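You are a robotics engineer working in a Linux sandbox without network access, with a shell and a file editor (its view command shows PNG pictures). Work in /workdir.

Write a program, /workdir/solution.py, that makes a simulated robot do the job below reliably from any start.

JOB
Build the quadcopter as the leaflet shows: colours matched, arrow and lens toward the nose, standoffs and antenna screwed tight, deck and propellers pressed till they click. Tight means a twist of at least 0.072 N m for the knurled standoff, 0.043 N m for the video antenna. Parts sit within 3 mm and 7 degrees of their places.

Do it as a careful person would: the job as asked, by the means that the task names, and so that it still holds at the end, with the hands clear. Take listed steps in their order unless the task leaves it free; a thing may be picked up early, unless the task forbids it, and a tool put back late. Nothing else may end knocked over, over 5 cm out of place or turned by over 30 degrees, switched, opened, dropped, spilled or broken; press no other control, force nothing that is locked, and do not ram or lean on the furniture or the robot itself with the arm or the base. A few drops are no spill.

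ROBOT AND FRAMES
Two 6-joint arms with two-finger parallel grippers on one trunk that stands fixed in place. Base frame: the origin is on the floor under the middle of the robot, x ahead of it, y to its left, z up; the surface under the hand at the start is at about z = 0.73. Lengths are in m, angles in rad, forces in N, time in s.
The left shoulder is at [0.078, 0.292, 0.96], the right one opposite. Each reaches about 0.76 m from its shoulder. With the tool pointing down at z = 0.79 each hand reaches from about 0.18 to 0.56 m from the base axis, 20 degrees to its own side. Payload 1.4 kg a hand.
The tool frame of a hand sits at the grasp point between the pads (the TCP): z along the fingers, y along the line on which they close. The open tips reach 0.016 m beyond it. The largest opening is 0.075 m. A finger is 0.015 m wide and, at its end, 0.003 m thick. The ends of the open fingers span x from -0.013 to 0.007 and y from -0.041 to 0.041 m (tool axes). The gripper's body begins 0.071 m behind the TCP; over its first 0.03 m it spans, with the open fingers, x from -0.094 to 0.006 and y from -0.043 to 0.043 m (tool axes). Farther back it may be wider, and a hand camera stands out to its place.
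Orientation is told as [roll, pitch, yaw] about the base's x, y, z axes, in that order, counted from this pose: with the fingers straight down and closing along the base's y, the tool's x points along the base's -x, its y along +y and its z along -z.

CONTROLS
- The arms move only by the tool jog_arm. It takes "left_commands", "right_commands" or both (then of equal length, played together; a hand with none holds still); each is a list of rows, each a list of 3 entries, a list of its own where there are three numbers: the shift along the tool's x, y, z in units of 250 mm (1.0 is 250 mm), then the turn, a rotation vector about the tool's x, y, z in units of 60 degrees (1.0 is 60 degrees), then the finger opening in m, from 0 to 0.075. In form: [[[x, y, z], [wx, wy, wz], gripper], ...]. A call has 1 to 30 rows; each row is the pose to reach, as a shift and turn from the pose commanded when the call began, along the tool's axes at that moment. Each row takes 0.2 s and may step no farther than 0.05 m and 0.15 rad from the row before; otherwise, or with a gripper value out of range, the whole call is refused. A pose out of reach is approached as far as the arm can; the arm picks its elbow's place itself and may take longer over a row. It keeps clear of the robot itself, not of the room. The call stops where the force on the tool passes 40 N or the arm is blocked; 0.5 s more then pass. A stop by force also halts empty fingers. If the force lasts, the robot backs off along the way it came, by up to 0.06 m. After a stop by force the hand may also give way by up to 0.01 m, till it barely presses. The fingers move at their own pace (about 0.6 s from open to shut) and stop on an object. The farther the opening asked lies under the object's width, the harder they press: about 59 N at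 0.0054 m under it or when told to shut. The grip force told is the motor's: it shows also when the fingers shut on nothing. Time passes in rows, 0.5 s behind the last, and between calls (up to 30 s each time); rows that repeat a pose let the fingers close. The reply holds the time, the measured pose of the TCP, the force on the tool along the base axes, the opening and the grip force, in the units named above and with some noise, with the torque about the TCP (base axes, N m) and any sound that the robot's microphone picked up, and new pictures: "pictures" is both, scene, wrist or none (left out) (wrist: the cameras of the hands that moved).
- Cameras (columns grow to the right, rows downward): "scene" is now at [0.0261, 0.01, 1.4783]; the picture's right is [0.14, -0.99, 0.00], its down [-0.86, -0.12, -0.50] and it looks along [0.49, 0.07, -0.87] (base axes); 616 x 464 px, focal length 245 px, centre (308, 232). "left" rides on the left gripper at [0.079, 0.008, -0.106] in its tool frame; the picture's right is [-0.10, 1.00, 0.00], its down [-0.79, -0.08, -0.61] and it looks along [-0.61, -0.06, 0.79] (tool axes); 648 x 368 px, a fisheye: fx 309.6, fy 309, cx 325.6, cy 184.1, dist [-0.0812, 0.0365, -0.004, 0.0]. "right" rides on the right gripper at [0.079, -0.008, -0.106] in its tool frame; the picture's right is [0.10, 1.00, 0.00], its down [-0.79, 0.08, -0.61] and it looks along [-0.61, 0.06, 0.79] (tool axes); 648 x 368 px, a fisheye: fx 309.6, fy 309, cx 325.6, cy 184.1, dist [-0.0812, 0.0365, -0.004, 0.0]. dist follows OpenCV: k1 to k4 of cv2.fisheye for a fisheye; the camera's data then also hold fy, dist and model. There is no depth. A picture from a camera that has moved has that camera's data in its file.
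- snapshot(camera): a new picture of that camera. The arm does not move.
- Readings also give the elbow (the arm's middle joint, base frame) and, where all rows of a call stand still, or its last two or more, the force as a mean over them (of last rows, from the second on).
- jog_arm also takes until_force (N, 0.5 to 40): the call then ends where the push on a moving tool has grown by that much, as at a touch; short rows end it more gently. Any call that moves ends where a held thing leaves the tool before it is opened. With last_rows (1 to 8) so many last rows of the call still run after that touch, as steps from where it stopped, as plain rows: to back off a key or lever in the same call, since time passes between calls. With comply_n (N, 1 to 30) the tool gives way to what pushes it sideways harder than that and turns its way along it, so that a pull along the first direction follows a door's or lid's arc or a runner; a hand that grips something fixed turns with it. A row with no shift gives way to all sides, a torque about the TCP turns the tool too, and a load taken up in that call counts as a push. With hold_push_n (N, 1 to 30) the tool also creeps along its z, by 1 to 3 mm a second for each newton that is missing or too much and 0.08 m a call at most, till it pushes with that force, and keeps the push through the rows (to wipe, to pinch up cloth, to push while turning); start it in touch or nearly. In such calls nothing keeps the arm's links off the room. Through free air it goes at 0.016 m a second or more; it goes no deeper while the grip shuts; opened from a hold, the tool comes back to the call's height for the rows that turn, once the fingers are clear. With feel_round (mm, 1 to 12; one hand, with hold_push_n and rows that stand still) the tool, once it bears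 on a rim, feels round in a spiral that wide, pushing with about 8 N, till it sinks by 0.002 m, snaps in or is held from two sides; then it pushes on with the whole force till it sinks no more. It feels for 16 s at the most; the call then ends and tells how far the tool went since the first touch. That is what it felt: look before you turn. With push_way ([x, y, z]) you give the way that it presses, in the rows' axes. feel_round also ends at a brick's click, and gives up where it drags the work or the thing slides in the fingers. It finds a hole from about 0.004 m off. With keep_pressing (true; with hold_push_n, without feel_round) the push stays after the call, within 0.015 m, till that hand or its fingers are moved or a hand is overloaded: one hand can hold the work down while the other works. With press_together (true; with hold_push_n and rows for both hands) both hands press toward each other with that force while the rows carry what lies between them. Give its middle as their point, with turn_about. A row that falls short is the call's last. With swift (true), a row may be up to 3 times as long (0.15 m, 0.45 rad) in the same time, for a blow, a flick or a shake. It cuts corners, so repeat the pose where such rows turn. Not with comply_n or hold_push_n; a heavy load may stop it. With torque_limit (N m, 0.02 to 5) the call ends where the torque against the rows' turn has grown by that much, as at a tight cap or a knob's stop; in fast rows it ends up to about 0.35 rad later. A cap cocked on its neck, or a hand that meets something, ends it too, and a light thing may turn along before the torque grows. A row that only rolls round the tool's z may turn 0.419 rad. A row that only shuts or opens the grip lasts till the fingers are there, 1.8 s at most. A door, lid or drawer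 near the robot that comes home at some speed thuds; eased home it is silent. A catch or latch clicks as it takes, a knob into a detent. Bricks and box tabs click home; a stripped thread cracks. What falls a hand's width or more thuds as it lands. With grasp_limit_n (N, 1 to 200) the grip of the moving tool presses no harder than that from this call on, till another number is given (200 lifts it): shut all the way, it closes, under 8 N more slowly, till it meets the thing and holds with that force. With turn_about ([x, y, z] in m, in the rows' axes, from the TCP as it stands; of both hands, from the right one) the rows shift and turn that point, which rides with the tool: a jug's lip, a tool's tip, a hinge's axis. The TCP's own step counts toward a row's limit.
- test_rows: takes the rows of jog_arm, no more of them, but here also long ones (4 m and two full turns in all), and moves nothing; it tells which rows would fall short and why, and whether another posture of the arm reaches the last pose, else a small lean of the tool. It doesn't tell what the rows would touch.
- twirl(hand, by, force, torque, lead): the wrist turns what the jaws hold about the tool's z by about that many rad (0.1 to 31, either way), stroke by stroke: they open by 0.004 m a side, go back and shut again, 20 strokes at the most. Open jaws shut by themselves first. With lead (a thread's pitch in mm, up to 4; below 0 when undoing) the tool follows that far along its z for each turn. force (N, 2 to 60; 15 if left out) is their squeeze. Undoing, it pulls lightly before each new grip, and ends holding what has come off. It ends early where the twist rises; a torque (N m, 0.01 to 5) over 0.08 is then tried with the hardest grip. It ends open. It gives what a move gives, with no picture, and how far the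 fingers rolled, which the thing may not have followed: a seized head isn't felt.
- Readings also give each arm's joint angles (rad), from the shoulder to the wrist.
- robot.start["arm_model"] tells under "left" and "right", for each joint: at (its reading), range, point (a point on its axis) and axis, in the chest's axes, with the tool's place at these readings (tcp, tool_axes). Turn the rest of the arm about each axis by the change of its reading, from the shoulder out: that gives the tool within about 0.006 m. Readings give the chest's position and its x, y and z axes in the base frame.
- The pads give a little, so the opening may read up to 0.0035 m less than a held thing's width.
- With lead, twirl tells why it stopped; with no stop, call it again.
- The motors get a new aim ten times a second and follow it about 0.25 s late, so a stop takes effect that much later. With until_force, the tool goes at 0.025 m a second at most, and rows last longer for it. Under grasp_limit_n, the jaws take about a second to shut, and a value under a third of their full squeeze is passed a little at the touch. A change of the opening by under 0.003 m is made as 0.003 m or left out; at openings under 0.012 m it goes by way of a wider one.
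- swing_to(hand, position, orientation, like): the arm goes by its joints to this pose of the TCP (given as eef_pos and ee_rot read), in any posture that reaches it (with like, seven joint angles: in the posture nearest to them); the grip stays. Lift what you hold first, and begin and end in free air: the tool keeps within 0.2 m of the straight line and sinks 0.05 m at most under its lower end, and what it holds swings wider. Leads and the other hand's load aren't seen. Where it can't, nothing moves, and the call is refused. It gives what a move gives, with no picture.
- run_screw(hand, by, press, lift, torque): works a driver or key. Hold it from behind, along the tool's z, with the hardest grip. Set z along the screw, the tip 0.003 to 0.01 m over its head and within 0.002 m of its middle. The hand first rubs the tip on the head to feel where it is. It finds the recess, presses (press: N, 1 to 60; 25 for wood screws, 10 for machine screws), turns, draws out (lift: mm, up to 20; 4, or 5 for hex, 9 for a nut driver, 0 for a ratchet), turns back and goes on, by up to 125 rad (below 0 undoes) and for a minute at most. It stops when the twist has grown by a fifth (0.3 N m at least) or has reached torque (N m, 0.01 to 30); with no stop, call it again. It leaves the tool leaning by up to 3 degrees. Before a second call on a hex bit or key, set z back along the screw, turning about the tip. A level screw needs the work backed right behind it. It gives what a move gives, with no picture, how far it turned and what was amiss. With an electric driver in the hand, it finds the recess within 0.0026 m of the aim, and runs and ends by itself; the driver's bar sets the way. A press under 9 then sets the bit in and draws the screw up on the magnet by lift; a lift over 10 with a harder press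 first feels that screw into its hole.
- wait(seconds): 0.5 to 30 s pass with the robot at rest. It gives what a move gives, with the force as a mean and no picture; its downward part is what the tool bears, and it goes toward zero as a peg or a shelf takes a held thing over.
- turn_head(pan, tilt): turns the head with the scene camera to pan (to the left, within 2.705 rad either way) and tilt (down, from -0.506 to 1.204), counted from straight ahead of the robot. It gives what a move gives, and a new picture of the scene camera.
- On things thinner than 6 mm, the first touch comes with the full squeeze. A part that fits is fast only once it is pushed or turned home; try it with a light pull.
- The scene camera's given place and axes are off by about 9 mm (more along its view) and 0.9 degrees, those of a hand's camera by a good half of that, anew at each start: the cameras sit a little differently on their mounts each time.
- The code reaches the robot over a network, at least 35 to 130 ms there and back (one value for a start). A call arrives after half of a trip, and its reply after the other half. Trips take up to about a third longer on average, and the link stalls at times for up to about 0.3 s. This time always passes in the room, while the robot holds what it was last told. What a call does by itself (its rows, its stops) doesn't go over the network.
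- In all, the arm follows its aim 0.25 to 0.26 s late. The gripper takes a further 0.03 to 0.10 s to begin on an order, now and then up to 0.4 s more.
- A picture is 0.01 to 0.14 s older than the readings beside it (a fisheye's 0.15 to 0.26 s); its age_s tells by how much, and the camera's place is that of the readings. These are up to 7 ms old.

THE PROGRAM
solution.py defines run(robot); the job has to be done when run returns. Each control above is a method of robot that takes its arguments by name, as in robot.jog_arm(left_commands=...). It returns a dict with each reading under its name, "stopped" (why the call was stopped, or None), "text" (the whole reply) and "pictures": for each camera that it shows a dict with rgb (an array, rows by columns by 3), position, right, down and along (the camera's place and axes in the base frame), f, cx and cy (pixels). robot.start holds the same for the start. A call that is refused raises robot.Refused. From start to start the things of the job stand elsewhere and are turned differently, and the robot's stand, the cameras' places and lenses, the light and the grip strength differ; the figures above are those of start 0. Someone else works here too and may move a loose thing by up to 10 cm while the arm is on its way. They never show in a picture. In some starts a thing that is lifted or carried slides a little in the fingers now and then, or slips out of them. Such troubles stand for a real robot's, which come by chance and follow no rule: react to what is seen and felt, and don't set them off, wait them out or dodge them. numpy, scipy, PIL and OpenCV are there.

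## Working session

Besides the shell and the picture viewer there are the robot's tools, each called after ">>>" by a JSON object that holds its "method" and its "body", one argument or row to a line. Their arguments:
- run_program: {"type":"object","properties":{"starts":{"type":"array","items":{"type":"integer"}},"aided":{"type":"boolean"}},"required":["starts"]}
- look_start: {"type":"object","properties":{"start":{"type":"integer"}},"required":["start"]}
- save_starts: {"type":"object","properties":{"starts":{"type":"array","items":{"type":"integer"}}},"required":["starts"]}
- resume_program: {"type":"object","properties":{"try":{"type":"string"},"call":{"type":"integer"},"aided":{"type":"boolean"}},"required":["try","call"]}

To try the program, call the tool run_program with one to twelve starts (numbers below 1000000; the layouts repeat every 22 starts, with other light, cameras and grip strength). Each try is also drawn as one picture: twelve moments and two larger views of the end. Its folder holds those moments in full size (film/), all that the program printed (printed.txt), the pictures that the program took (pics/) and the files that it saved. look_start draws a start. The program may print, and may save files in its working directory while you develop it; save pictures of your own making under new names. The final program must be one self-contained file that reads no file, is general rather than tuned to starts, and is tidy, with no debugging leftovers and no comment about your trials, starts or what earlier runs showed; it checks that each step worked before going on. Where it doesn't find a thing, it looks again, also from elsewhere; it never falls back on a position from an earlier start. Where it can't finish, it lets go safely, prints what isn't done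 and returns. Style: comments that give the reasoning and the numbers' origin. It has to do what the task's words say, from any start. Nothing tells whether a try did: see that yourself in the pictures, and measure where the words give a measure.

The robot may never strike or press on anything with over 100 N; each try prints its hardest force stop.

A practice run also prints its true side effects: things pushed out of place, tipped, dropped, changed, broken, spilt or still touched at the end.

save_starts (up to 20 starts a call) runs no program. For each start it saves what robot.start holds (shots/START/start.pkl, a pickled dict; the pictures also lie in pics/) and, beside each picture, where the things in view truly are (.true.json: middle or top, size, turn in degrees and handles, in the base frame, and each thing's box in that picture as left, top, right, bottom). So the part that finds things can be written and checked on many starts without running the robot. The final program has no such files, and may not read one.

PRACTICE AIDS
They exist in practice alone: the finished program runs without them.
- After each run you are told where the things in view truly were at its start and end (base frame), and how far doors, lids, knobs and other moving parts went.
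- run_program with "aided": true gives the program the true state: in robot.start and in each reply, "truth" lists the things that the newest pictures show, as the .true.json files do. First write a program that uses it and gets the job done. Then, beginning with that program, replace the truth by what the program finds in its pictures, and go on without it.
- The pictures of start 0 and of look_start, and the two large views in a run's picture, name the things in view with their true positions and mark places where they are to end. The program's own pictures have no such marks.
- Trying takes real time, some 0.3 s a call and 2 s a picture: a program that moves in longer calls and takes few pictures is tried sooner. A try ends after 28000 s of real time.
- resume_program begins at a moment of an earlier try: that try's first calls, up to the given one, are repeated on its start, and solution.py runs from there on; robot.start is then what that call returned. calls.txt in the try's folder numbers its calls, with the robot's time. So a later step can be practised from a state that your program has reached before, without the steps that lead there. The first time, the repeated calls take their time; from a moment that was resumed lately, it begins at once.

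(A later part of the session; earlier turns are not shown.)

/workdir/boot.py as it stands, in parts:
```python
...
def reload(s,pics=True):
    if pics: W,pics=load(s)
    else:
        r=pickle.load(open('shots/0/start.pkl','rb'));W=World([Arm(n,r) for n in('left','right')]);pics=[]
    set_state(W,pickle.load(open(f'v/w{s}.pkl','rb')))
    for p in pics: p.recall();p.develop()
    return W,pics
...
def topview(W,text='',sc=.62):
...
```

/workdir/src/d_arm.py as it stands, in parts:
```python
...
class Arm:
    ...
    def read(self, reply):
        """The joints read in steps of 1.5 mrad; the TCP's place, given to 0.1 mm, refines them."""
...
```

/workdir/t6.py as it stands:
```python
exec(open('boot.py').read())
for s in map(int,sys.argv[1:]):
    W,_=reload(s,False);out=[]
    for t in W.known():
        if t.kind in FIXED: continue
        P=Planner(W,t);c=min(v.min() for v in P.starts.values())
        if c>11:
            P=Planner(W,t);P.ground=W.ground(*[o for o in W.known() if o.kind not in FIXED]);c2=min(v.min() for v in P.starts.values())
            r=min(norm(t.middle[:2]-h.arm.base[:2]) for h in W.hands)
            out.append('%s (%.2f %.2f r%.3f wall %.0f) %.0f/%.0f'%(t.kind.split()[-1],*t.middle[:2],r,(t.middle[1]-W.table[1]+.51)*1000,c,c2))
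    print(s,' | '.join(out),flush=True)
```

```bash
cd /workdir && cat src/h_ground.py boot.py ed.py; sed -n 1,60p src/g_find.py
```

```text
# ---------------------------------------------------------------------------
# Room for the hands. The table is a map of heights, so a hand that clears it at
# the bottom of its way also clears it all the way straight down and up.
# ---------------------------------------------------------------------------

def hand_skin():
    """Points on the hand with the side of their finger (or 0) and their distance from the tips, sparser with that."""
    body = [box(-94, 7, -44, 44, -101, -61, ""), rod(-44, 0, 30, -140, -101, ""), box(0, 70, -12, 12, -123, -107, ""),
            turned(box(-16, 16, -25, 25, -16, 16, ""), rot_y(-38 * DEG), (84, 0, -113))]
    random, found = np.random.default_rng(0), []
    for side, solids in ((1, finger_solids(1)), (-1, finger_solids(-1)), (0, body)):
        shape = Shape([(points, "finger") for points, _ in solids])
        faces = np.vstack([points[ConvexHull(points).simplices] for points, _ in solids]) * MM
        points = np.vstack([shape.corners, shape.points, *(random.dirichlet(np.ones(3), 60) @ faces)])
        while len(points):
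            away = norm(points[0] - (0, 0, 0.016))
            found.append((*points[0], side, away))
            points = points[np.linalg.norm(points - points[0], axis=1) > 0.0017 + 0.11 * away]
    return np.array(found)


SKIN = hand_skin()
CLEARANCES = np.array([0.8, 1.6, 2.6, 4, 6, 9, 13, 18, 24]) * MM
CRAMPED = np.array([np.inf, 7, 3.5, 1.6, 0.7, 0.25, 0])  # the cost of passing only so many of these clearances


def disc(radius):
    x = np.arange(-int(radius), int(radius) + 1)
    return (np.hypot(x, x[:, None]) <= radius).astype(np.uint8)


class Ground:
    """Heights over the table in tenths of a mm, on cells of 1 mm."""

    def __init__(self, pieces, low, high):
        self.low = np.array(low, float)
        self.top = np.zeros(np.rint((high - self.low) / MM).astype(int), np.uint16)
        self.wide = None
        for shape, T in pieces:
            corners = apply(T, shape.corners)[:, :2]
            a, b = self.cells(corners.min(axis=0)), np.add(self.cells(corners.max(axis=0)), 1)
            x, y = np.meshgrid(*[self.low[k] + np.arange(a[k], b[k]) * MM for k in (0, 1)], indexing="ij")
            self.fill((slice(a[0], b[0]), slice(a[1], b[1])), heights(shape, T, x, y)[0])

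    def cells(self, points):
        return tuple(np.clip(((points[..., k] - float(self.low[k])) * 1000 + 0.5).astype(np.int32), 0, self.top.shape[k] - 1) for k in (0, 1))

    def fill(self, where, z):
        self.top[where] = np.maximum(self.top[where], (z - TABLE) * 1e4)

    def wall_in(self, table):
        """A wall may stand at the table's right edge, and other furniture a little beyond its left one."""
        half = SHAPES["table"].high[1]
        self.fill(np.s_[:, :self.cells(table - half + 0.003)[1]], 2.0)
        self.fill(np.s_[:, self.cells(table + half + 0.13)[1]:], TABLE + 0.15)

    def widen(self):
        """The map widened by each clearance, and raised by a part of it."""
        layers, top, done = [], self.top, 0
        for r in CLEARANCES / MM:
            top = cv2.dilate(self.top, disc(r + 0.3)) if r < 5 else cv2.dilate(top, disc(r - done))
            layers.append(top + (top > 0) * np.uint16(4 * r))
            done = r
        self.wide = np.array(layers).ravel()
        self.widest = cv2.dilate(self.top, np.ones((2 * int(BALLS[0] / MM) + 13,) * 2, np.uint8))

    def passes(self, points, away):
        """How many clearances each set of points passes. Points far from the fingertips, whose place is
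        less sure, begin at a wider one."""
        if self.wide is None:
            self.widen()
        i, j = self.cells(points)
        index = i * self.top.shape[1] + j + (np.digitize(away, (0.022, 0.045, 0.075)) * self.top.size).astype(np.int32)
        z = (points[..., 2] - TABLE) * 1e4
        passed, left = np.zeros(len(points), int), np.arange(len(points))
        for k in range(len(CRAMPED) - 1, 0, -1):
            clear = (self.wide.take(index[left] + (k - 1) * self.top.size) <= z[left]).all(axis=1)
            passed[left[clear]], left = k, left[~clear]
        return passed

    def cramp(self, poses, gaps):
        """The cost of the hand's lack of room at each pose."""
        cost = np.zeros(len(poses))
        for k in range(0, len(poses), 500):
            T, gap = poses[k:k + 500].astype(np.float32), np.broadcast_to(gaps, len(poses))[k:k + 500]
            points = np.c_[SKIN[:, :3], np.ones(len(SKIN)), SKIN[:, 3]].astype(np.float32) @ np.concatenate(
                [T[:, :3].transpose(0, 2, 1), (T[:, :3, 1] * gap[:, None] / 2)[:, None].astype(np.float32)], axis=1)
            points[..., 2] -= 0.03 * np.maximum(SKIN[:, 4] - 0.01, 0)
            lowest = points[..., 2].min(axis=1) - TABLE
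            cost[k:k + 500] = np.inf
            above = np.flatnonzero(lowest > 0)
            cost[k + above] = CRAMPED[self.passes(points[above], SKIN[:, 4])] + 0.8 * np.exp(-lowest[above] / 0.0015)
        return cost

    def bars(self, balls):
        """Whether the links and motors of each arm come too near."""
        if self.wide is None:
            self.widen()
        return (self.widest[self.cells(balls[..., 4:12, :])] > (balls[..., 4:12, 2] - BALLS[0] - TABLE) * 1e4).any(axis=-1)

    def room(self):
        """From each cell to the nearest that isn't bare."""
        return cv2.distanceTransform((self.top == 0).astype(np.uint8), cv2.DIST_L2, 3) * MM


def joint_bounds(q):
    """The elbow is kept from straightening and folding, and the fourth joint from where it sticks."""
    low, high = JOINT_LOW + 0 * q, JOINT_HIGH + 0 * q
    low[..., 2], high[..., 2], high[..., 3] = 0.42, 2.54, np.clip(1.34 + 0.3 * (q[..., 2] - 0.8), 1.34, 1.46)
    return low, high


def strain(hand, q, gap, spare=0.04):
    """The costs of postures near the joints' ends or the robot's body, infinite where they leave less than spare (rad)."""
    low, high = joint_bounds(q)
    margin = np.minimum(q - low, high - q) - spare
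    cost, i = np.full(len(q), np.inf), np.flatnonzero(margin.min(axis=1) > 0)
    apart = hand.arm.clearance(q[i], np.broadcast_to(gap, len(q))[i]) - 0.008 - spare / 10 - hand.arm.wary
    cost[i] = 1.5 * (np.maximum(1 - margin[i] / 0.25, 0) ** 2).sum(axis=1) + np.where(apart < 0, np.inf, 1.5 * np.maximum(1 - apart / 0.03, 0) ** 2)
    return cost


def between_arms(balls, others):
    """The room between two arms."""
    return (distances(balls[..., 7:, :], others[..., 4:, :]) - BALLS[7:, None] - BALLS[4:]).min(axis=(-1, -2))
exec(open('dev.py').read())
S9=[44,45,46,47,48,49,57,58,59,60,61,62]
SA=S9+[50,51,52,53,54,55,78,63]
def load(s,run=None,n=16):
    run=run or ('009' if s in S9 else '015')
    C=calls(f'{run}_start{s}');W=World([Arm(n,C[0][2]) for n in('left','right')]);pics=[]
    for name,kw,r,*_ in C[1:]:
        if name=='snapshot':
            h=W.hands[kw['camera']=='right'];p=Picture(h,r['pictures'][h.name]);p.beside=W.hands[kw['camera']!='right'].pieces();pics.append(p)
            if len(pics)==n: break
        else:
            for h in W.hands: h.arm.read(r);h.stand(h.arm.q,h.arm.gap)
    return W,pics
KEEP=('stud','local','errors','found','quality','built','white','q','gap')
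def state(W):
    B=W.belief.bodies
    return W.belief.P.copy(),[{**{k:v for k,v in vars(b).items() if k in KEEP},'_p':B.index(b.parent) if getattr(b,'parent',None) is not None else None} for b in B],W.table,W.site
def set_state(W,st):
    B=W.belief.bodies;W.belief.P=st[0].astype(float);W.table,W.site=st[2:4]
    for b,v in zip(B,st[1]):
        v=dict(v);p=v.pop('_p');vars(b).update(v)
        if hasattr(b,'parent'): b.parent=None if p is None else B[p]
    for h in W.hands: h.correct(0)
def reload(s,pics=True):
    if pics: W,pics=load(s)
    else:
        r=pickle.load(open('shots/0/start.pkl','rb'));W=World([Arm(n,r) for n in('left','right')]);pics=[]
    set_state(W,pickle.load(open(f'v/w{s}.pkl','rb')))
    for p in pics: p.recall();p.develop()
    return W,pics
def rays_at(lens,uv):
    flat=(uv-lens.centre)/lens.f;a=np.linspace(0,1.5,200);off=np.interp(np.linalg.norm(flat,axis=-1),lens.bent(a),a)[...,None]
    return np.concatenate([unit(flat)*np.sin(off),np.cos(off)],axis=-1)
def pixels(p,pieces,others):
    m=p.covered(pieces);v,u=np.nonzero(cv2.dilate(m,np.ones((5,5),np.uint8)));r=rays_at(p.lens,np.c_[u,v].astype(float))@p.camera[:3,:3].T
    d,pa,n=cast(pieces,p.eye,r);d2=cast(others,p.eye,r)[0];pa=np.where(d<d2,pa,0)
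    lab=np.zeros(m.shape,np.uint8);lab[v,u]=pa;k=np.ones((3,3),np.uint8)
    ok=(cv2.erode(lab,k)==cv2.dilate(lab,k))[v,u]&(pa>0)&p.lens.shows(np.c_[u,v])
    return np.c_[pa,n[:,2],p.level[v,u],p.hue[v,u]][ok]
def compare(W,s,least=.66):
    T=truth(s);out=[]
    for t in W.things:
        c=[x for x in T if x[0]==t.kind]
        if not t.found: out.append(t.kind+' MISSING');continue
        txt='%s %.2f'%(t.kind[:3]+t.kind.split()[-1][:1],t.quality)
        if c:
            x=min(c,key=lambda x:norm(apply(x[1],t.shape.middle)-t.middle));d=norm(apply(x[1],t.shape.middle)-t.middle)/MM;n=SYMMETRY.get(t.kind,1)
            a=wrap((yaw_of(t.pose)-yaw_of(x[1]))*n)/n/DEG
            if d>18 or abs(a)>6: txt+=' OFF %.0f/%.0f'%(d,a)
        if t.quality<least or 'OFF' in txt: out.append(txt)
    return ', '.join(out)
def show(W,t,p,size=220,**kw):
    p.recall();e=Outline(p,t.pieces(),p.hand.pieces()+[x for o in W.known(t) for x in o.pieces()]);return overlay(p,e.uv if len(e) else p.project(t.middle[None]),size=size,**kw)
def topview(W,text='',sc=.62):
    im=np.full((720,1240,3),200,np.uint8);P=lambda p:np.rint(np.stack([(.62-p[...,1])*1000,(.82-p[...,0])*1000],-1)).astype(np.int32)
    h=SHAPES['table'].high;cv2.rectangle(im,tuple(P(W.table+h)),tuple(P(W.table-h)),(255,255,255),-1)
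    for a in W.hands: cv2.circle(im,tuple(P(a.arm.base)),470,(170,170,170),1);cv2.circle(im,tuple(P(a.arm.base)),600,(170,170,170),1)
    if W.site is not None:
        for q in P(apply(W.site,FOOTPRINT)): cv2.circle(im,tuple(q),2,(255,0,255),-1)
    for t in sorted(W.known(),key=lambda t:t.middle[2]-(t.kind in FIXED)):
        for hull,pa in zip(t.shape.hulls,t.shape.paint):
            top,_,_,a,b=TONES[pa][:5];l=np.exp(top)*150;c=np.clip([l-l*(a+2*b)/3,l+l*(b-a)/3,l+l*(2*a+b)/3],0,255)
            cv2.fillConvexPoly(im,cv2.convexHull(P(apply(t.pose,hull))),c.tolist())
        if not t.built and t.kind.split()[-1] not in('arm','propeller')+FIXED: cv2.putText(im,t.kind.split()[-1][:4]+' %.0f'%(W.bottom(t)*1000-730),tuple(P(t.middle)+(12,-12)),0,.6,(0,0,255),1,cv2.LINE_AA)
    cv2.putText(im,text,(10,30),0,1,(0,0,0),2);return cv2.resize(im,None,fx=sc,fy=sc,interpolation=cv2.INTER_AREA)
def sub(f,a,b):
    f=f if '.' in f else [x for x in __import__('glob').glob('/workdir/src/%s_*.py'%f)][0]
    s=open(f).read();assert s.count(a)==1,(f,s.count(a),a);open(f,'w').write(s.replace(a,b))
def between(f,a,z,b):
    "replace from a up to (not including) z"
    f=f if '.' in f else [x for x in __import__('glob').glob('/workdir/src/%s_*.py'%f)][0]
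    s=open(f).read();assert s.count(a)==1,(f,s.count(a),a);i=s.index(a);j=s.index(z,i+1) if z else len(s);open(f,'w').write(s[:i]+b+s[j:])


# ---------------------------------------------------------------------------
# Finding things: the pictures are laid over each other on a chart of the table,
# each shape's view from above is tried all over it, and the best places are
# checked by fitting the shape's edges.
# ---------------------------------------------------------------------------

CELL = 0.003
LEVELS = np.array([0, 8, 16, 24, 36, 60]) * MM


def heights(shape, T, x, y):
    """The height and paint of a shape's top at these places; -1 and 0 beside it."""
    eye = apply(T, shape.middle) + 8 * UP
    rays = unit(np.stack([x - eye[0], y - eye[1], np.full(x.shape, -8.0)], axis=-1)).reshape(-1, 3)
    depth, paint, _ = cast([(shape, T)], eye, rays)
    return np.where(depth < 9, eye[2] + depth * rays[:, 2], -1).reshape(x.shape), paint.reshape(x.shape)


def resting(shape, R):
    """The pose so turned with its middle over the origin and its lowest point at z = 0."""
    middle = R @ shape.middle
    return pose(R, (-middle[0], -middle[1], -(shape.corners @ R[2]).min()))


def pattern(shape, T):
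    """For each paint seen from above, and for the table around: points on it, their levels, and its weight."""
    fine = max(0.0015, shape.radius / 50)
    x, y = np.meshgrid(*[np.arange(-shape.radius - 0.012, shape.radius + 0.012, fine)] * 2, indexing="ij")
    z, paint = heights(shape, T, x, y)
    beside = cv2.distanceTransform((z < 0).astype(np.uint8), cv2.DIST_L2, 3) * fine
    groups = []
    for k in np.unique(paint):
        mask = (paint == k) & (z < 0.09) if k else (beside > 0.004) & (beside < 0.006 + fine)
        inner = cv2.erode(mask.astype(np.uint8), np.ones((2, 2), np.uint8)) > 0
        if not k or inner.sum() * fine ** 2 > 20e-6:
            i = np.flatnonzero(inner if k else mask)
            weight = len(i) ** 0.25
            i = i[np.argsort(np.arange(len(i)) * 0.618034 % 1)[:36]]
            groups.append((k, np.c_[x.flat[i], y.flat[i]], np.abs(z.flat[i][:, None] - LEVELS).argmin(axis=1), weight))
    return groups


class Chart:
    def __init__(self, pictures, low=(0.08, -0.72), high=(1.04, 0.72)):
        self.x, self.y = np.meshgrid(*[np.arange(a, b, CELL, dtype=np.float32) for a, b in zip(low, high)], indexing="ij")
        self.views, self.sights, self.layers = [], {}, {}
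        self.inside = np.ones(self.x.shape)
        for picture in pictures:
            picture.recall()
            self.views.append((picture, picture.back.astype(np.float32), picture.free()))

    def blend(self, image_of, level=0, unseen=0.0):
        """A value for each cell at that level, from an image of each picture. Near views count most."""
        if level not in self.sights:
            points = np.dstack([self.x, self.y, np.full_like(self.x, TABLE + LEVELS[level])])
            self.sights[level] = []
            for picture, back, free in self.views:
                P = cv2.transform(points, back[:3])
```

```bash
cd /workdir && ls runs; ls runs/014*; time ./py t6.py 45 47 48 50 51 52 53 60 61 62 78 46
```

```text
002_start1
003_start0
004_start7
005_start12
005_start34
005_start56
006_start7
007_start0
007_start1
007_start10
007_start11
007_start2
007_start3
007_start4
007_start5
007_start6
007_start7
007_start8
007_start9
008_start1
008_start11
008_start5
009_start44
009_start45
009_start46
009_start47
009_start48
009_start49
009_start57
009_start58
009_start59
009_start60
009_start61
009_start62
010_start44
010_start57
010_start58
010_start62
011_start1
012_start44
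012_start45
012_start46
012_start49
012_start57
012_start58
012_start60
012_start61
013_start44
013_start57
014_start44
014_start57
014_start58
015_start50
015_start51
015_start52
015_start53
015_start54
015_start55
015_start63
015_start78
runs/014_start44:
calls.pkl
calls.txt
film
film.png
log.txt
pics
printed.txt
solution.py
states.pkl

runs/014_start57:
calls.pkl
calls.txt
film
film.png
log.txt
pics
printed.txt
solution.py
states.pkl

runs/014_start58:
calls.pkl
calls.txt
film
film.png
log.txt
pics
printed.txt
solution.py
states.pkl
45 plate (0.19 -0.35 r0.141 wall 181) inf/inf | camera (0.66 -0.41 r0.612 wall 122) inf/inf
47 receiver (0.77 -0.40 r0.720 wall 90) inf/inf
48 propeller (0.74 0.49 r0.708 wall 924) inf/inf | battery (0.76 -0.35 r0.701 wall 92) inf/inf | standoff (0.66 -0.43 r0.616 wall 9) inf/inf | standoff (0.45 -0.43 r0.414 wall 10) inf/inf
50 controller (0.76 -0.41 r0.711 wall 177) inf/inf | standoff (0.37 -0.56 r0.403 wall 22) inf/inf
51 standoff (0.75 -0.28 r0.686 wall 152) inf/inf | plate (0.54 -0.17 r0.493 wall 258) inf/inf
52 board (0.74 -0.47 r0.705 wall 65) inf/inf | standoff (0.46 -0.51 r0.452 wall 30) inf/16 | standoff (0.33 -0.53 r0.352 wall 12) inf/inf
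53 receiver (0.64 -0.40 r0.588 wall 42) inf/inf | standoff (0.69 -0.30 r0.627 wall 142) inf/4 | plate (0.60 -0.04 r0.601 wall 396) inf/inf
60 camera (0.66 -0.43 r0.616 wall 49) inf/inf
61 battery (0.51 -0.40 r0.464 wall 32) inf/3 | plate (0.63 -0.27 r0.570 wall 156) inf/inf
62 standoff (0.57 -0.49 r0.549 wall 41) inf/inf
78 controller (0.76 -0.37 r0.706 wall 216) inf/inf
46 board (0.18 -0.12 r0.215 wall 418) inf/inf
real	2m12.181s
user	2m7.297s
sys	0m4.366s
```

```bash
cd /workdir && cat > t.py <<'EOF'
exec(open('boot.py').read())
ims=[]
for s in (45,47,48,50,51,52):
    W,_=reload(s,False);ims.append(topview(W,str(s),.55))
cv2.imwrite('v/a.png',np.vstack([np.hstack(ims[k:k+2]) for k in (0,2,4)])[...,::-1])
EOF
./py t.py
```

```text
(no output)
```

View /workdir/v/a.png

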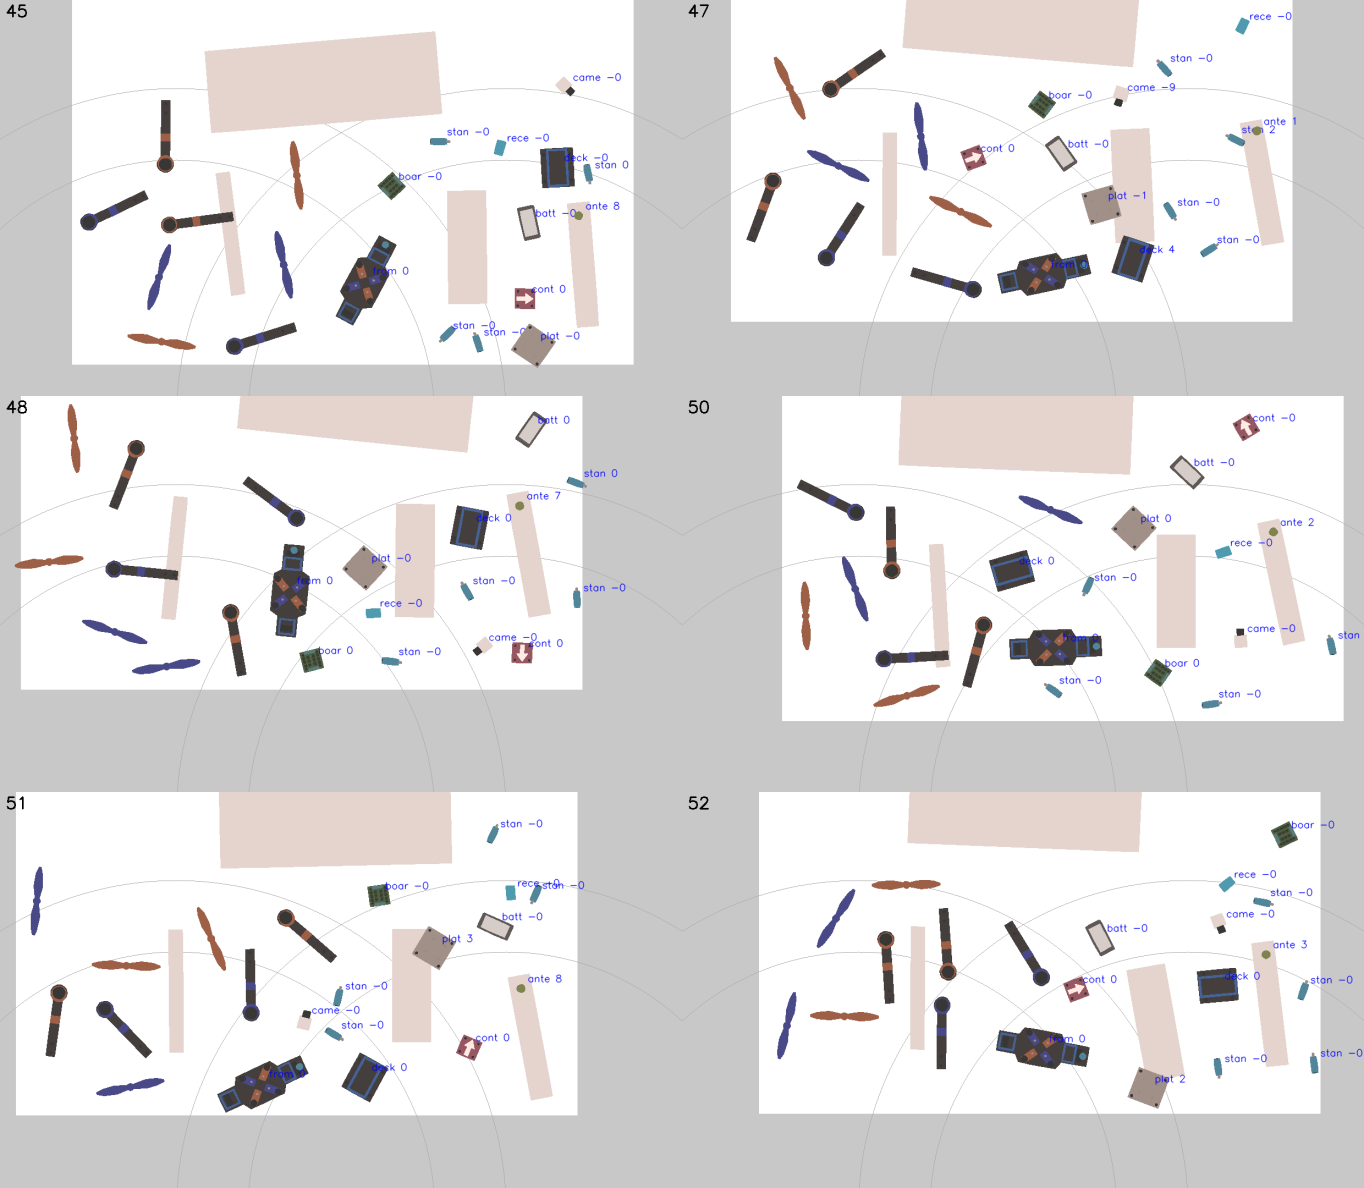

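```bash
cd /workdir && cat runs/014_start57/printed.txt | tail -c 2500; ./sc 014_57 0 2000 125 | grep -E "STEP|HARDER|twist|STOP|SOUND" | cut -c1-125 | awk 'NR>18' | head -90
```

```text
260 twist -1.05 got -1.04 F [-1.2 0.6 1.4] M [-0.04 -0.01 0.02] moved [-0.8 -0.4 -0.4] gap 11.0  / stops so far: 1 the hardes
269 twist -1.05 got -1.04 F [-1.9 0.0 2.9] M [-0.01 0.07 0.01] moved [-0.2 -0.5 -1.1] gap 11.0  / stops so far: 1 the hardest
270 twist -1.05 got -1.04 F [2.9 -0.2 3.6] M [0.01 0.05 0.04] moved [0.6 -0.8 0.6] gap 11.0  / stops so far: 1 the hardest at
271 twist -1.05 got -1.04 F [1.4 -0.6 3.7] M [-0.01 0.02 -0.01] moved [-0.4 -0.3 -0.5] gap 11.0  / stops so far: 1 the hardes
279 twist -1.05 got -1.04 F [-2.4 0.4 2.4] M [0.00 0.03 0.02] moved [0.4 -0.9 -0.5] gap 11.0  / stops so far: 1 the hardest a
280 twist -1.05 got -1.04 F [-0.4 0.3 2.0] M [0.02 -0.01 0.04] moved [0.4 -1.6 0.2] gap 11.0  / stops so far: 1 the hardest a
281 twist -1.05 got -1.05 F [0.2 0.7 1.7] M [-0.02 -0.02 0.00] moved [-1.1 -0.9 -0.3] gap 11.0  / stops so far: 1 the hardest
291 twist -1.05 got -1.04 F [-3.2 -0.5 2.4] M [-0.04 0.00 0.04] moved [-0.3 -1.1 -1.0] gap 11.0  / stops so far: 1 the hardes
292 twist -1.05 got -1.05 F [-1.8 1.1 3.3] M [0.03 -0.04 0.03] moved [0.1 -0.5 -0.0] gap 11.0  / stops so far: 1 the hardest 
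293 twist -1.05 got -1.05 F [2.0 -0.6 3.5] M [-0.02 0.02 0.02] moved [-0.0 -0.7 0.0] gap 11.0  / stops so far: 1 the hardest 
302 twist -1.05 got -1.04 F [-3.1 0.4 2.0] M [0.00 -0.02 0.01] moved [-0.4 -1.0 -1.4] gap 11.0  / stops so far: 1 the hardest
303 twist -1.05 got -1.04 F [1.9 0.0 4.0] M [-0.01 -0.01 0.05] moved [0.5 -0.9 0.6] gap 11.0  / stops so far: 1 the hardest a
304 twist -1.05 got -1.04 F [3.4 -2.5 2.7] M [0.01 0.07 0.05] moved [-0.6 -0.3 -0.0] gap 11.0  / stops so far: 1 the hardest 
312 twist -1.05 got -1.04 F [-2.2 0.3 2.6] M [0.01 0.05 0.03] moved [-0.2 -1.1 -0.8] gap 11.0  / stops so far: 1 the hardest 
313 twist -1.05 got -1.04 F [2.9 -0.9 4.1] M [-0.01 0.05 0.02] moved [0.7 -0.7 0.2] gap 11.0  / stops so far: 1 the hardest a
314 twist -1.05 got -1.04 F [1.6 -1.3 4.8] M [-0.01 -0.04 0.07] moved [-0.7 -0.4 -0.1] gap 10.8  / stops so far: 1 the hardes
323 twist -1.05 got -1.04 F [-1.5 0.5 2.0] M [0.01 0.01 0.04] moved [1.5 -0.3 -3.2] gap 11.0  / stops so far: 1 the hardest a
324 twist -1.05 got -1.04 F [0.7 -0.7 1.3] M [0.03 0.03 0.03] moved [1.3 -2.3 -1.6] gap 11.0  / stops so far: 1 the hardest a
325 twist -1.05 got -1.04 F [-0.5 -0.4 3.6] M [-0.05 -0.05 0.04] moved [-2.7 -2.1 -2.0] gap 11.2  / stops so far: 1 the harde
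333 HARDER 12 4 0.3
334 twist -0.12 got -0.12 F [-0.6 0.6 3.4] M [-0.02 0.01 0.05] moved [0.0 0.6 -1.3] gap 10.8  / stops so far: 1 the hardest a
335 twist -0.12 got -0.11 F [-2.6 0.0 3.9] M [-0.02 -0.02 0.05] moved [0.0 0.7 -0.5] gap 11.0  / stops so far: 1 the hardest 
336 twist -0.12 got -0.12 F [-3.8 0.3 5.1] M [0.02 -0.03 0.02] moved [-0.0 -0.7 -0.4] gap 11.0  / stops so far: 1 the hardest
337 twist -0.12 got -0.12 F [-1.8 -0.8 5.1] M [0.01 0.06 0.04] moved [-0.0 -0.8 -0.3] gap 11.0  / stops so far: 1 the hardest
345 HARDER 25 8 0.3
346 twist -0.12 got -0.11 F [-4.9 0.3 7.9] M [0.00 -0.04 0.08] moved [-0.3 1.3 -1.8] gap 10.6  / stops so far: 1 the hardest 
347 twist -0.12 got -0.11 F [-0.2 -0.8 7.9] M [0.01 0.06 0.10] moved [0.8 0.8 -0.2] gap 10.6  / stops so far: 1 the hardest a
348 twist -0.12 got -0.11 F [-1.8 -0.2 6.9] M [-0.02 0.05 0.06] moved [0.1 -0.2 -0.7] gap 10.8  / stops so far: 1 the hardest
349 twist -0.12 got -0.12 F [-2.2 -0.3 8.3] M [0.01 0.04 0.04] moved [0.2 -0.8 -0.5] gap 10.8  / stops so far: 1 the hardest 
```

```bash
cd /workdir && for r in 44 57 58; do echo == $r; grep -E "STEP|TROUBLE|SOUND|STOP|HARDER|range|TRUTH| z " runs/014_start$r/log.txt | sed -E 's/  */ /g' | tr -d "',()" | awk '/ z /{print $1,$2,"z",$4,"frame",$(NF-3),$(NF-2),$NF;next} !/TRUTH/{print substr($0,1,130)}' | head -60; done | paste -sd'|' | fold -w 4000; ./sc 014_44 0 2000 100 | grep -A5 HARDER | cut -c1-100 | head -40
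```

```text
== 44|33 30 STEP frame|66 106 STEP antenna|106 174 range -280 -460 now -125|109 177 z 3.7 frame [400.8 89.2 -140.1|114 188 z -1.05 frame z of: -1.222]|115 191 z -1.05 frame z of: -2.269]|116 194 z -1.05 frame z of: -3.316]|119 196 z 1.9 frame [397.7 87.5 -143.2|124 207 z -1.05 frame z of: -1.222]|125 210 z -1.05 frame z of: -2.269]|126 212 z -1.05 frame z of: -3.316]|129 215 z 2.1 frame [394.2 86.4 -145.9|134 226 z -1.05 frame z of: -1.222]|135 228 z -1.05 frame z of: -2.269]|136 231 z -1.05 frame z of: -3.316]|139 233 z 2.3 frame [392.1 85.9 -148.0|144 246 z -1.05 frame z of: -1.222]|145 248 z -1.05 frame z of: -2.269]|146 251 z -1.05 frame z of: -3.316]|149 253 z 2.0 frame [389.0 85.7 -150.1|154 264 z -1.05 frame z of: -1.222]|155 267 z -1.05 frame z of: -2.269]|156 269 z -1.05 frame z of: -3.316]|159 272 z 1.9 frame [386.0 85.2 -152.5|165 284 z -1.05 frame z of: -1.222]|166 287 z -1.05 frame z of: -2.269]|167 289 z -1.05 frame z of: -3.316]|170 291 z 1.8 frame [384.1 84.8 -154.4|175 305 z -1.05 frame z of: -1.222]|176 307 z -1.05 frame z of: -2.269]|177 309 z -1.05 frame z of: -3.316]|180 312 TROUBLE the frame isnt where it was|180 312 STEP antenna|258 422 TROUBLE the frame is nowhere to be seen|258 422 STEP antenna|335 554 TROUBLE the frame is nowhere to be seen|== 57|34 29 STEP frame|52 93 STEP red arm|70 125 STEP red arm|93 164 STEP blue arm|111 189 STEP blue arm|128 216 STEP clamp plate|145 250 STEP standoff|150 263 TROUBLE the standoff isnt where it was|150 263 STEP standoff|165 285 STOP stopped in row 1 right hand: the force on the tool passed its limit at 40 N the readings are from after the stop; the|179 307 TROUBLE the standoff isnt in the fingers as it was|179 307 STEP standoff|227 373 range -270 -450 now 43|230 376 z 5.7 frame [430.5 171.9 -9.7|236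 385 z -1.05 frame hardest at N|237 387 z -1.05 frame hardest at N|238 389 z -1.05 frame hardest at N|241 391 z 1.4 frame [429.7 170.5 -9.8|247 404 z -1.05 frame hardest at N|248 406 z -1.05 frame hardest at N|249 409 z -1.05 frame hardest at N|252 411 z 1.8 frame [429.8 170.7 -9.6|258 423 z -1.05 frame hardest at N|259 426 z -1.05 frame hardest at N|260 428 z -1.05 frame hardest at N|263 430 z 1.1 frame [429.9 171.0 -9.8|269 442 z -1.05 frame hardest at N|270 445 z -1.05 frame hardest at N|271 447 z -1.05 frame hardest at N|274 449 z 1.5 frame [429.9 171.6 -9.6|279 461 z -1.05 frame hardest at N|280 463 z -1.05 frame hardest at N|281 466 z -1.05 frame hardest at N|284 468 z 2.0 frame [430.1 171.3 -10.2|291 481 z -1.05 frame hardest at N|292 484 z -1.05 frame hardest at N|293 486 z -1.05 frame hardest at N|296 488 z 1.1 frame [430.6 171.7 -10.9|302 501 z -1.05 frame hardest at N|303 503 z -1.05 frame hardest at N|304 506 z -1.05 frame hardest at N|307 508 z 1.4 frame [430.5 171.5 -10.9|312 519 z -1.05 frame hardest at N|313 521 z -1.05 frame hardest at N|314 524 z -1.05 frame hardest at N|317 526 z 1.5 frame [430.9 172.0 -10.9|323 540 z -1.05 frame hardest at N|324 544 z -1.05 frame hardest at N|325 547 z -1.05 frame hardest at N|328 549 z -4.5 frame [430.4 172.6 -10.8|333 559 HARDER 12 4 0.3|334 560 z -0.12 frame hardest at N|335 560 z -0.12 frame hardest at N|336 561 z -0.12 frame hardest at N|337 562 z -0.12 frame hardest at N|340 564 z 0.7 frame [430.1 172.0 -10.9|345 570 HARDER 25 8 0.3|346 571 z -0.12 frame hardest at N|347 572 z -0.12 frame hardest at N|348 573 z -0.12 frame hardest at N|== 58|33 30 STEP frame|72 126 STEP standoff|95 177 TROUBLE the standoff isnt where it was|95 177 STEP standoff|123 227 TROUBLE the standoff isnt where it was|123 227 STEP standoff|177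 313 range -285 -465 now 37|180 316 z 8.6 frame [413.5 108.6 -179.8|186 326 z -1.05 frame z of: -1.396]|187 328 z -1.05 frame z of: -2.443]|188 331 z -1.05 frame z of: -3.491]|191 333 z 1.0 frame [413.3 108.8 179.6|196 345 z -1.05 frame z of: -1.396]|197 348 z -1.05 frame z of: -2.443]|198 350 z -1.05 frame z of: -3.316]|201 352 z 1.2 frame [413.9 108.9 179.9|206 364 z -1.05 frame z of: -1.396]|207 3
66 z -1.05 frame z of: -2.443]|208 369 z -1.05 frame z of: -3.316]|211 371 z 0.9 frame [414.1 109.3 178.8|216 383 z -1.05 frame z of: -1.396]|217 385 z -1.05 frame z of: -2.443]|218 388 z -1.05 frame z of: -3.491]|221 390 z 1.2 frame [414.1 110.3 178.2|226 401 z -1.05 frame z of: -1.396]|227 404 z -1.05 frame z of: -2.443]|228 406 z -1.05 frame z of: -3.491]|231 408 z 1.4 frame [414.3 110.8 177.9|236 420 z -1.05 frame z of: -1.396]|237 422 z -1.05 frame z of: -2.443]|238 424 z -1.05 frame z of: -3.491]|241 427 z 1.0 frame [414.3 110.8 178.1|246 439 z -1.05 frame z of: -1.396]|247 441 z -1.05 frame z of: -2.443]|248 443 z -1.05 frame z of: -3.491]|251 446 z 0.8 frame [415.0 110.4 178.0|257 458 z -1.05 frame z of: -1.396]|258 461 z -1.05 frame z of: -2.443]|259 463 z -1.05 frame z of: -3.491]|262 465 z 1.0 frame [417.3 113.2 172.5|267 478 z -1.05 frame z of: -1.396]|268 481 z -1.05 frame z of: -2.269]|269 483 z -1.05 frame z of: -3.316]|272 485 z -5.7 frame [420.0 116.2 165.9|277 495 HARDER 12 4 0.3|278 496 z -0.12 frame z of: -0.349]|279 497 z -0.12 frame z of: -0.524]|280 498 z -0.12 frame z of: -0.698]|281 498 z -0.12 frame z of: -0.698]|284 501 z 0.6 frame [421.9 118.5 159.8|289 507 HARDER 25 8 0.3|290 508 z -0.12 frame z of: -0.349]|291 508 z -0.12 frame z of: -0.524]|292 509 z -0.12 frame z of: -0.698]|293 510 z -0.12 frame z of: -0.698]|299 516 STEP antenna|332 582 range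 -270 -450 now 47|335 584 z 3.6 frame [421.2 117.9 159.7|340 592 z -1.05 frame z of: -1.222]|341 594 z -1.05 frame z of: -2.269]
```

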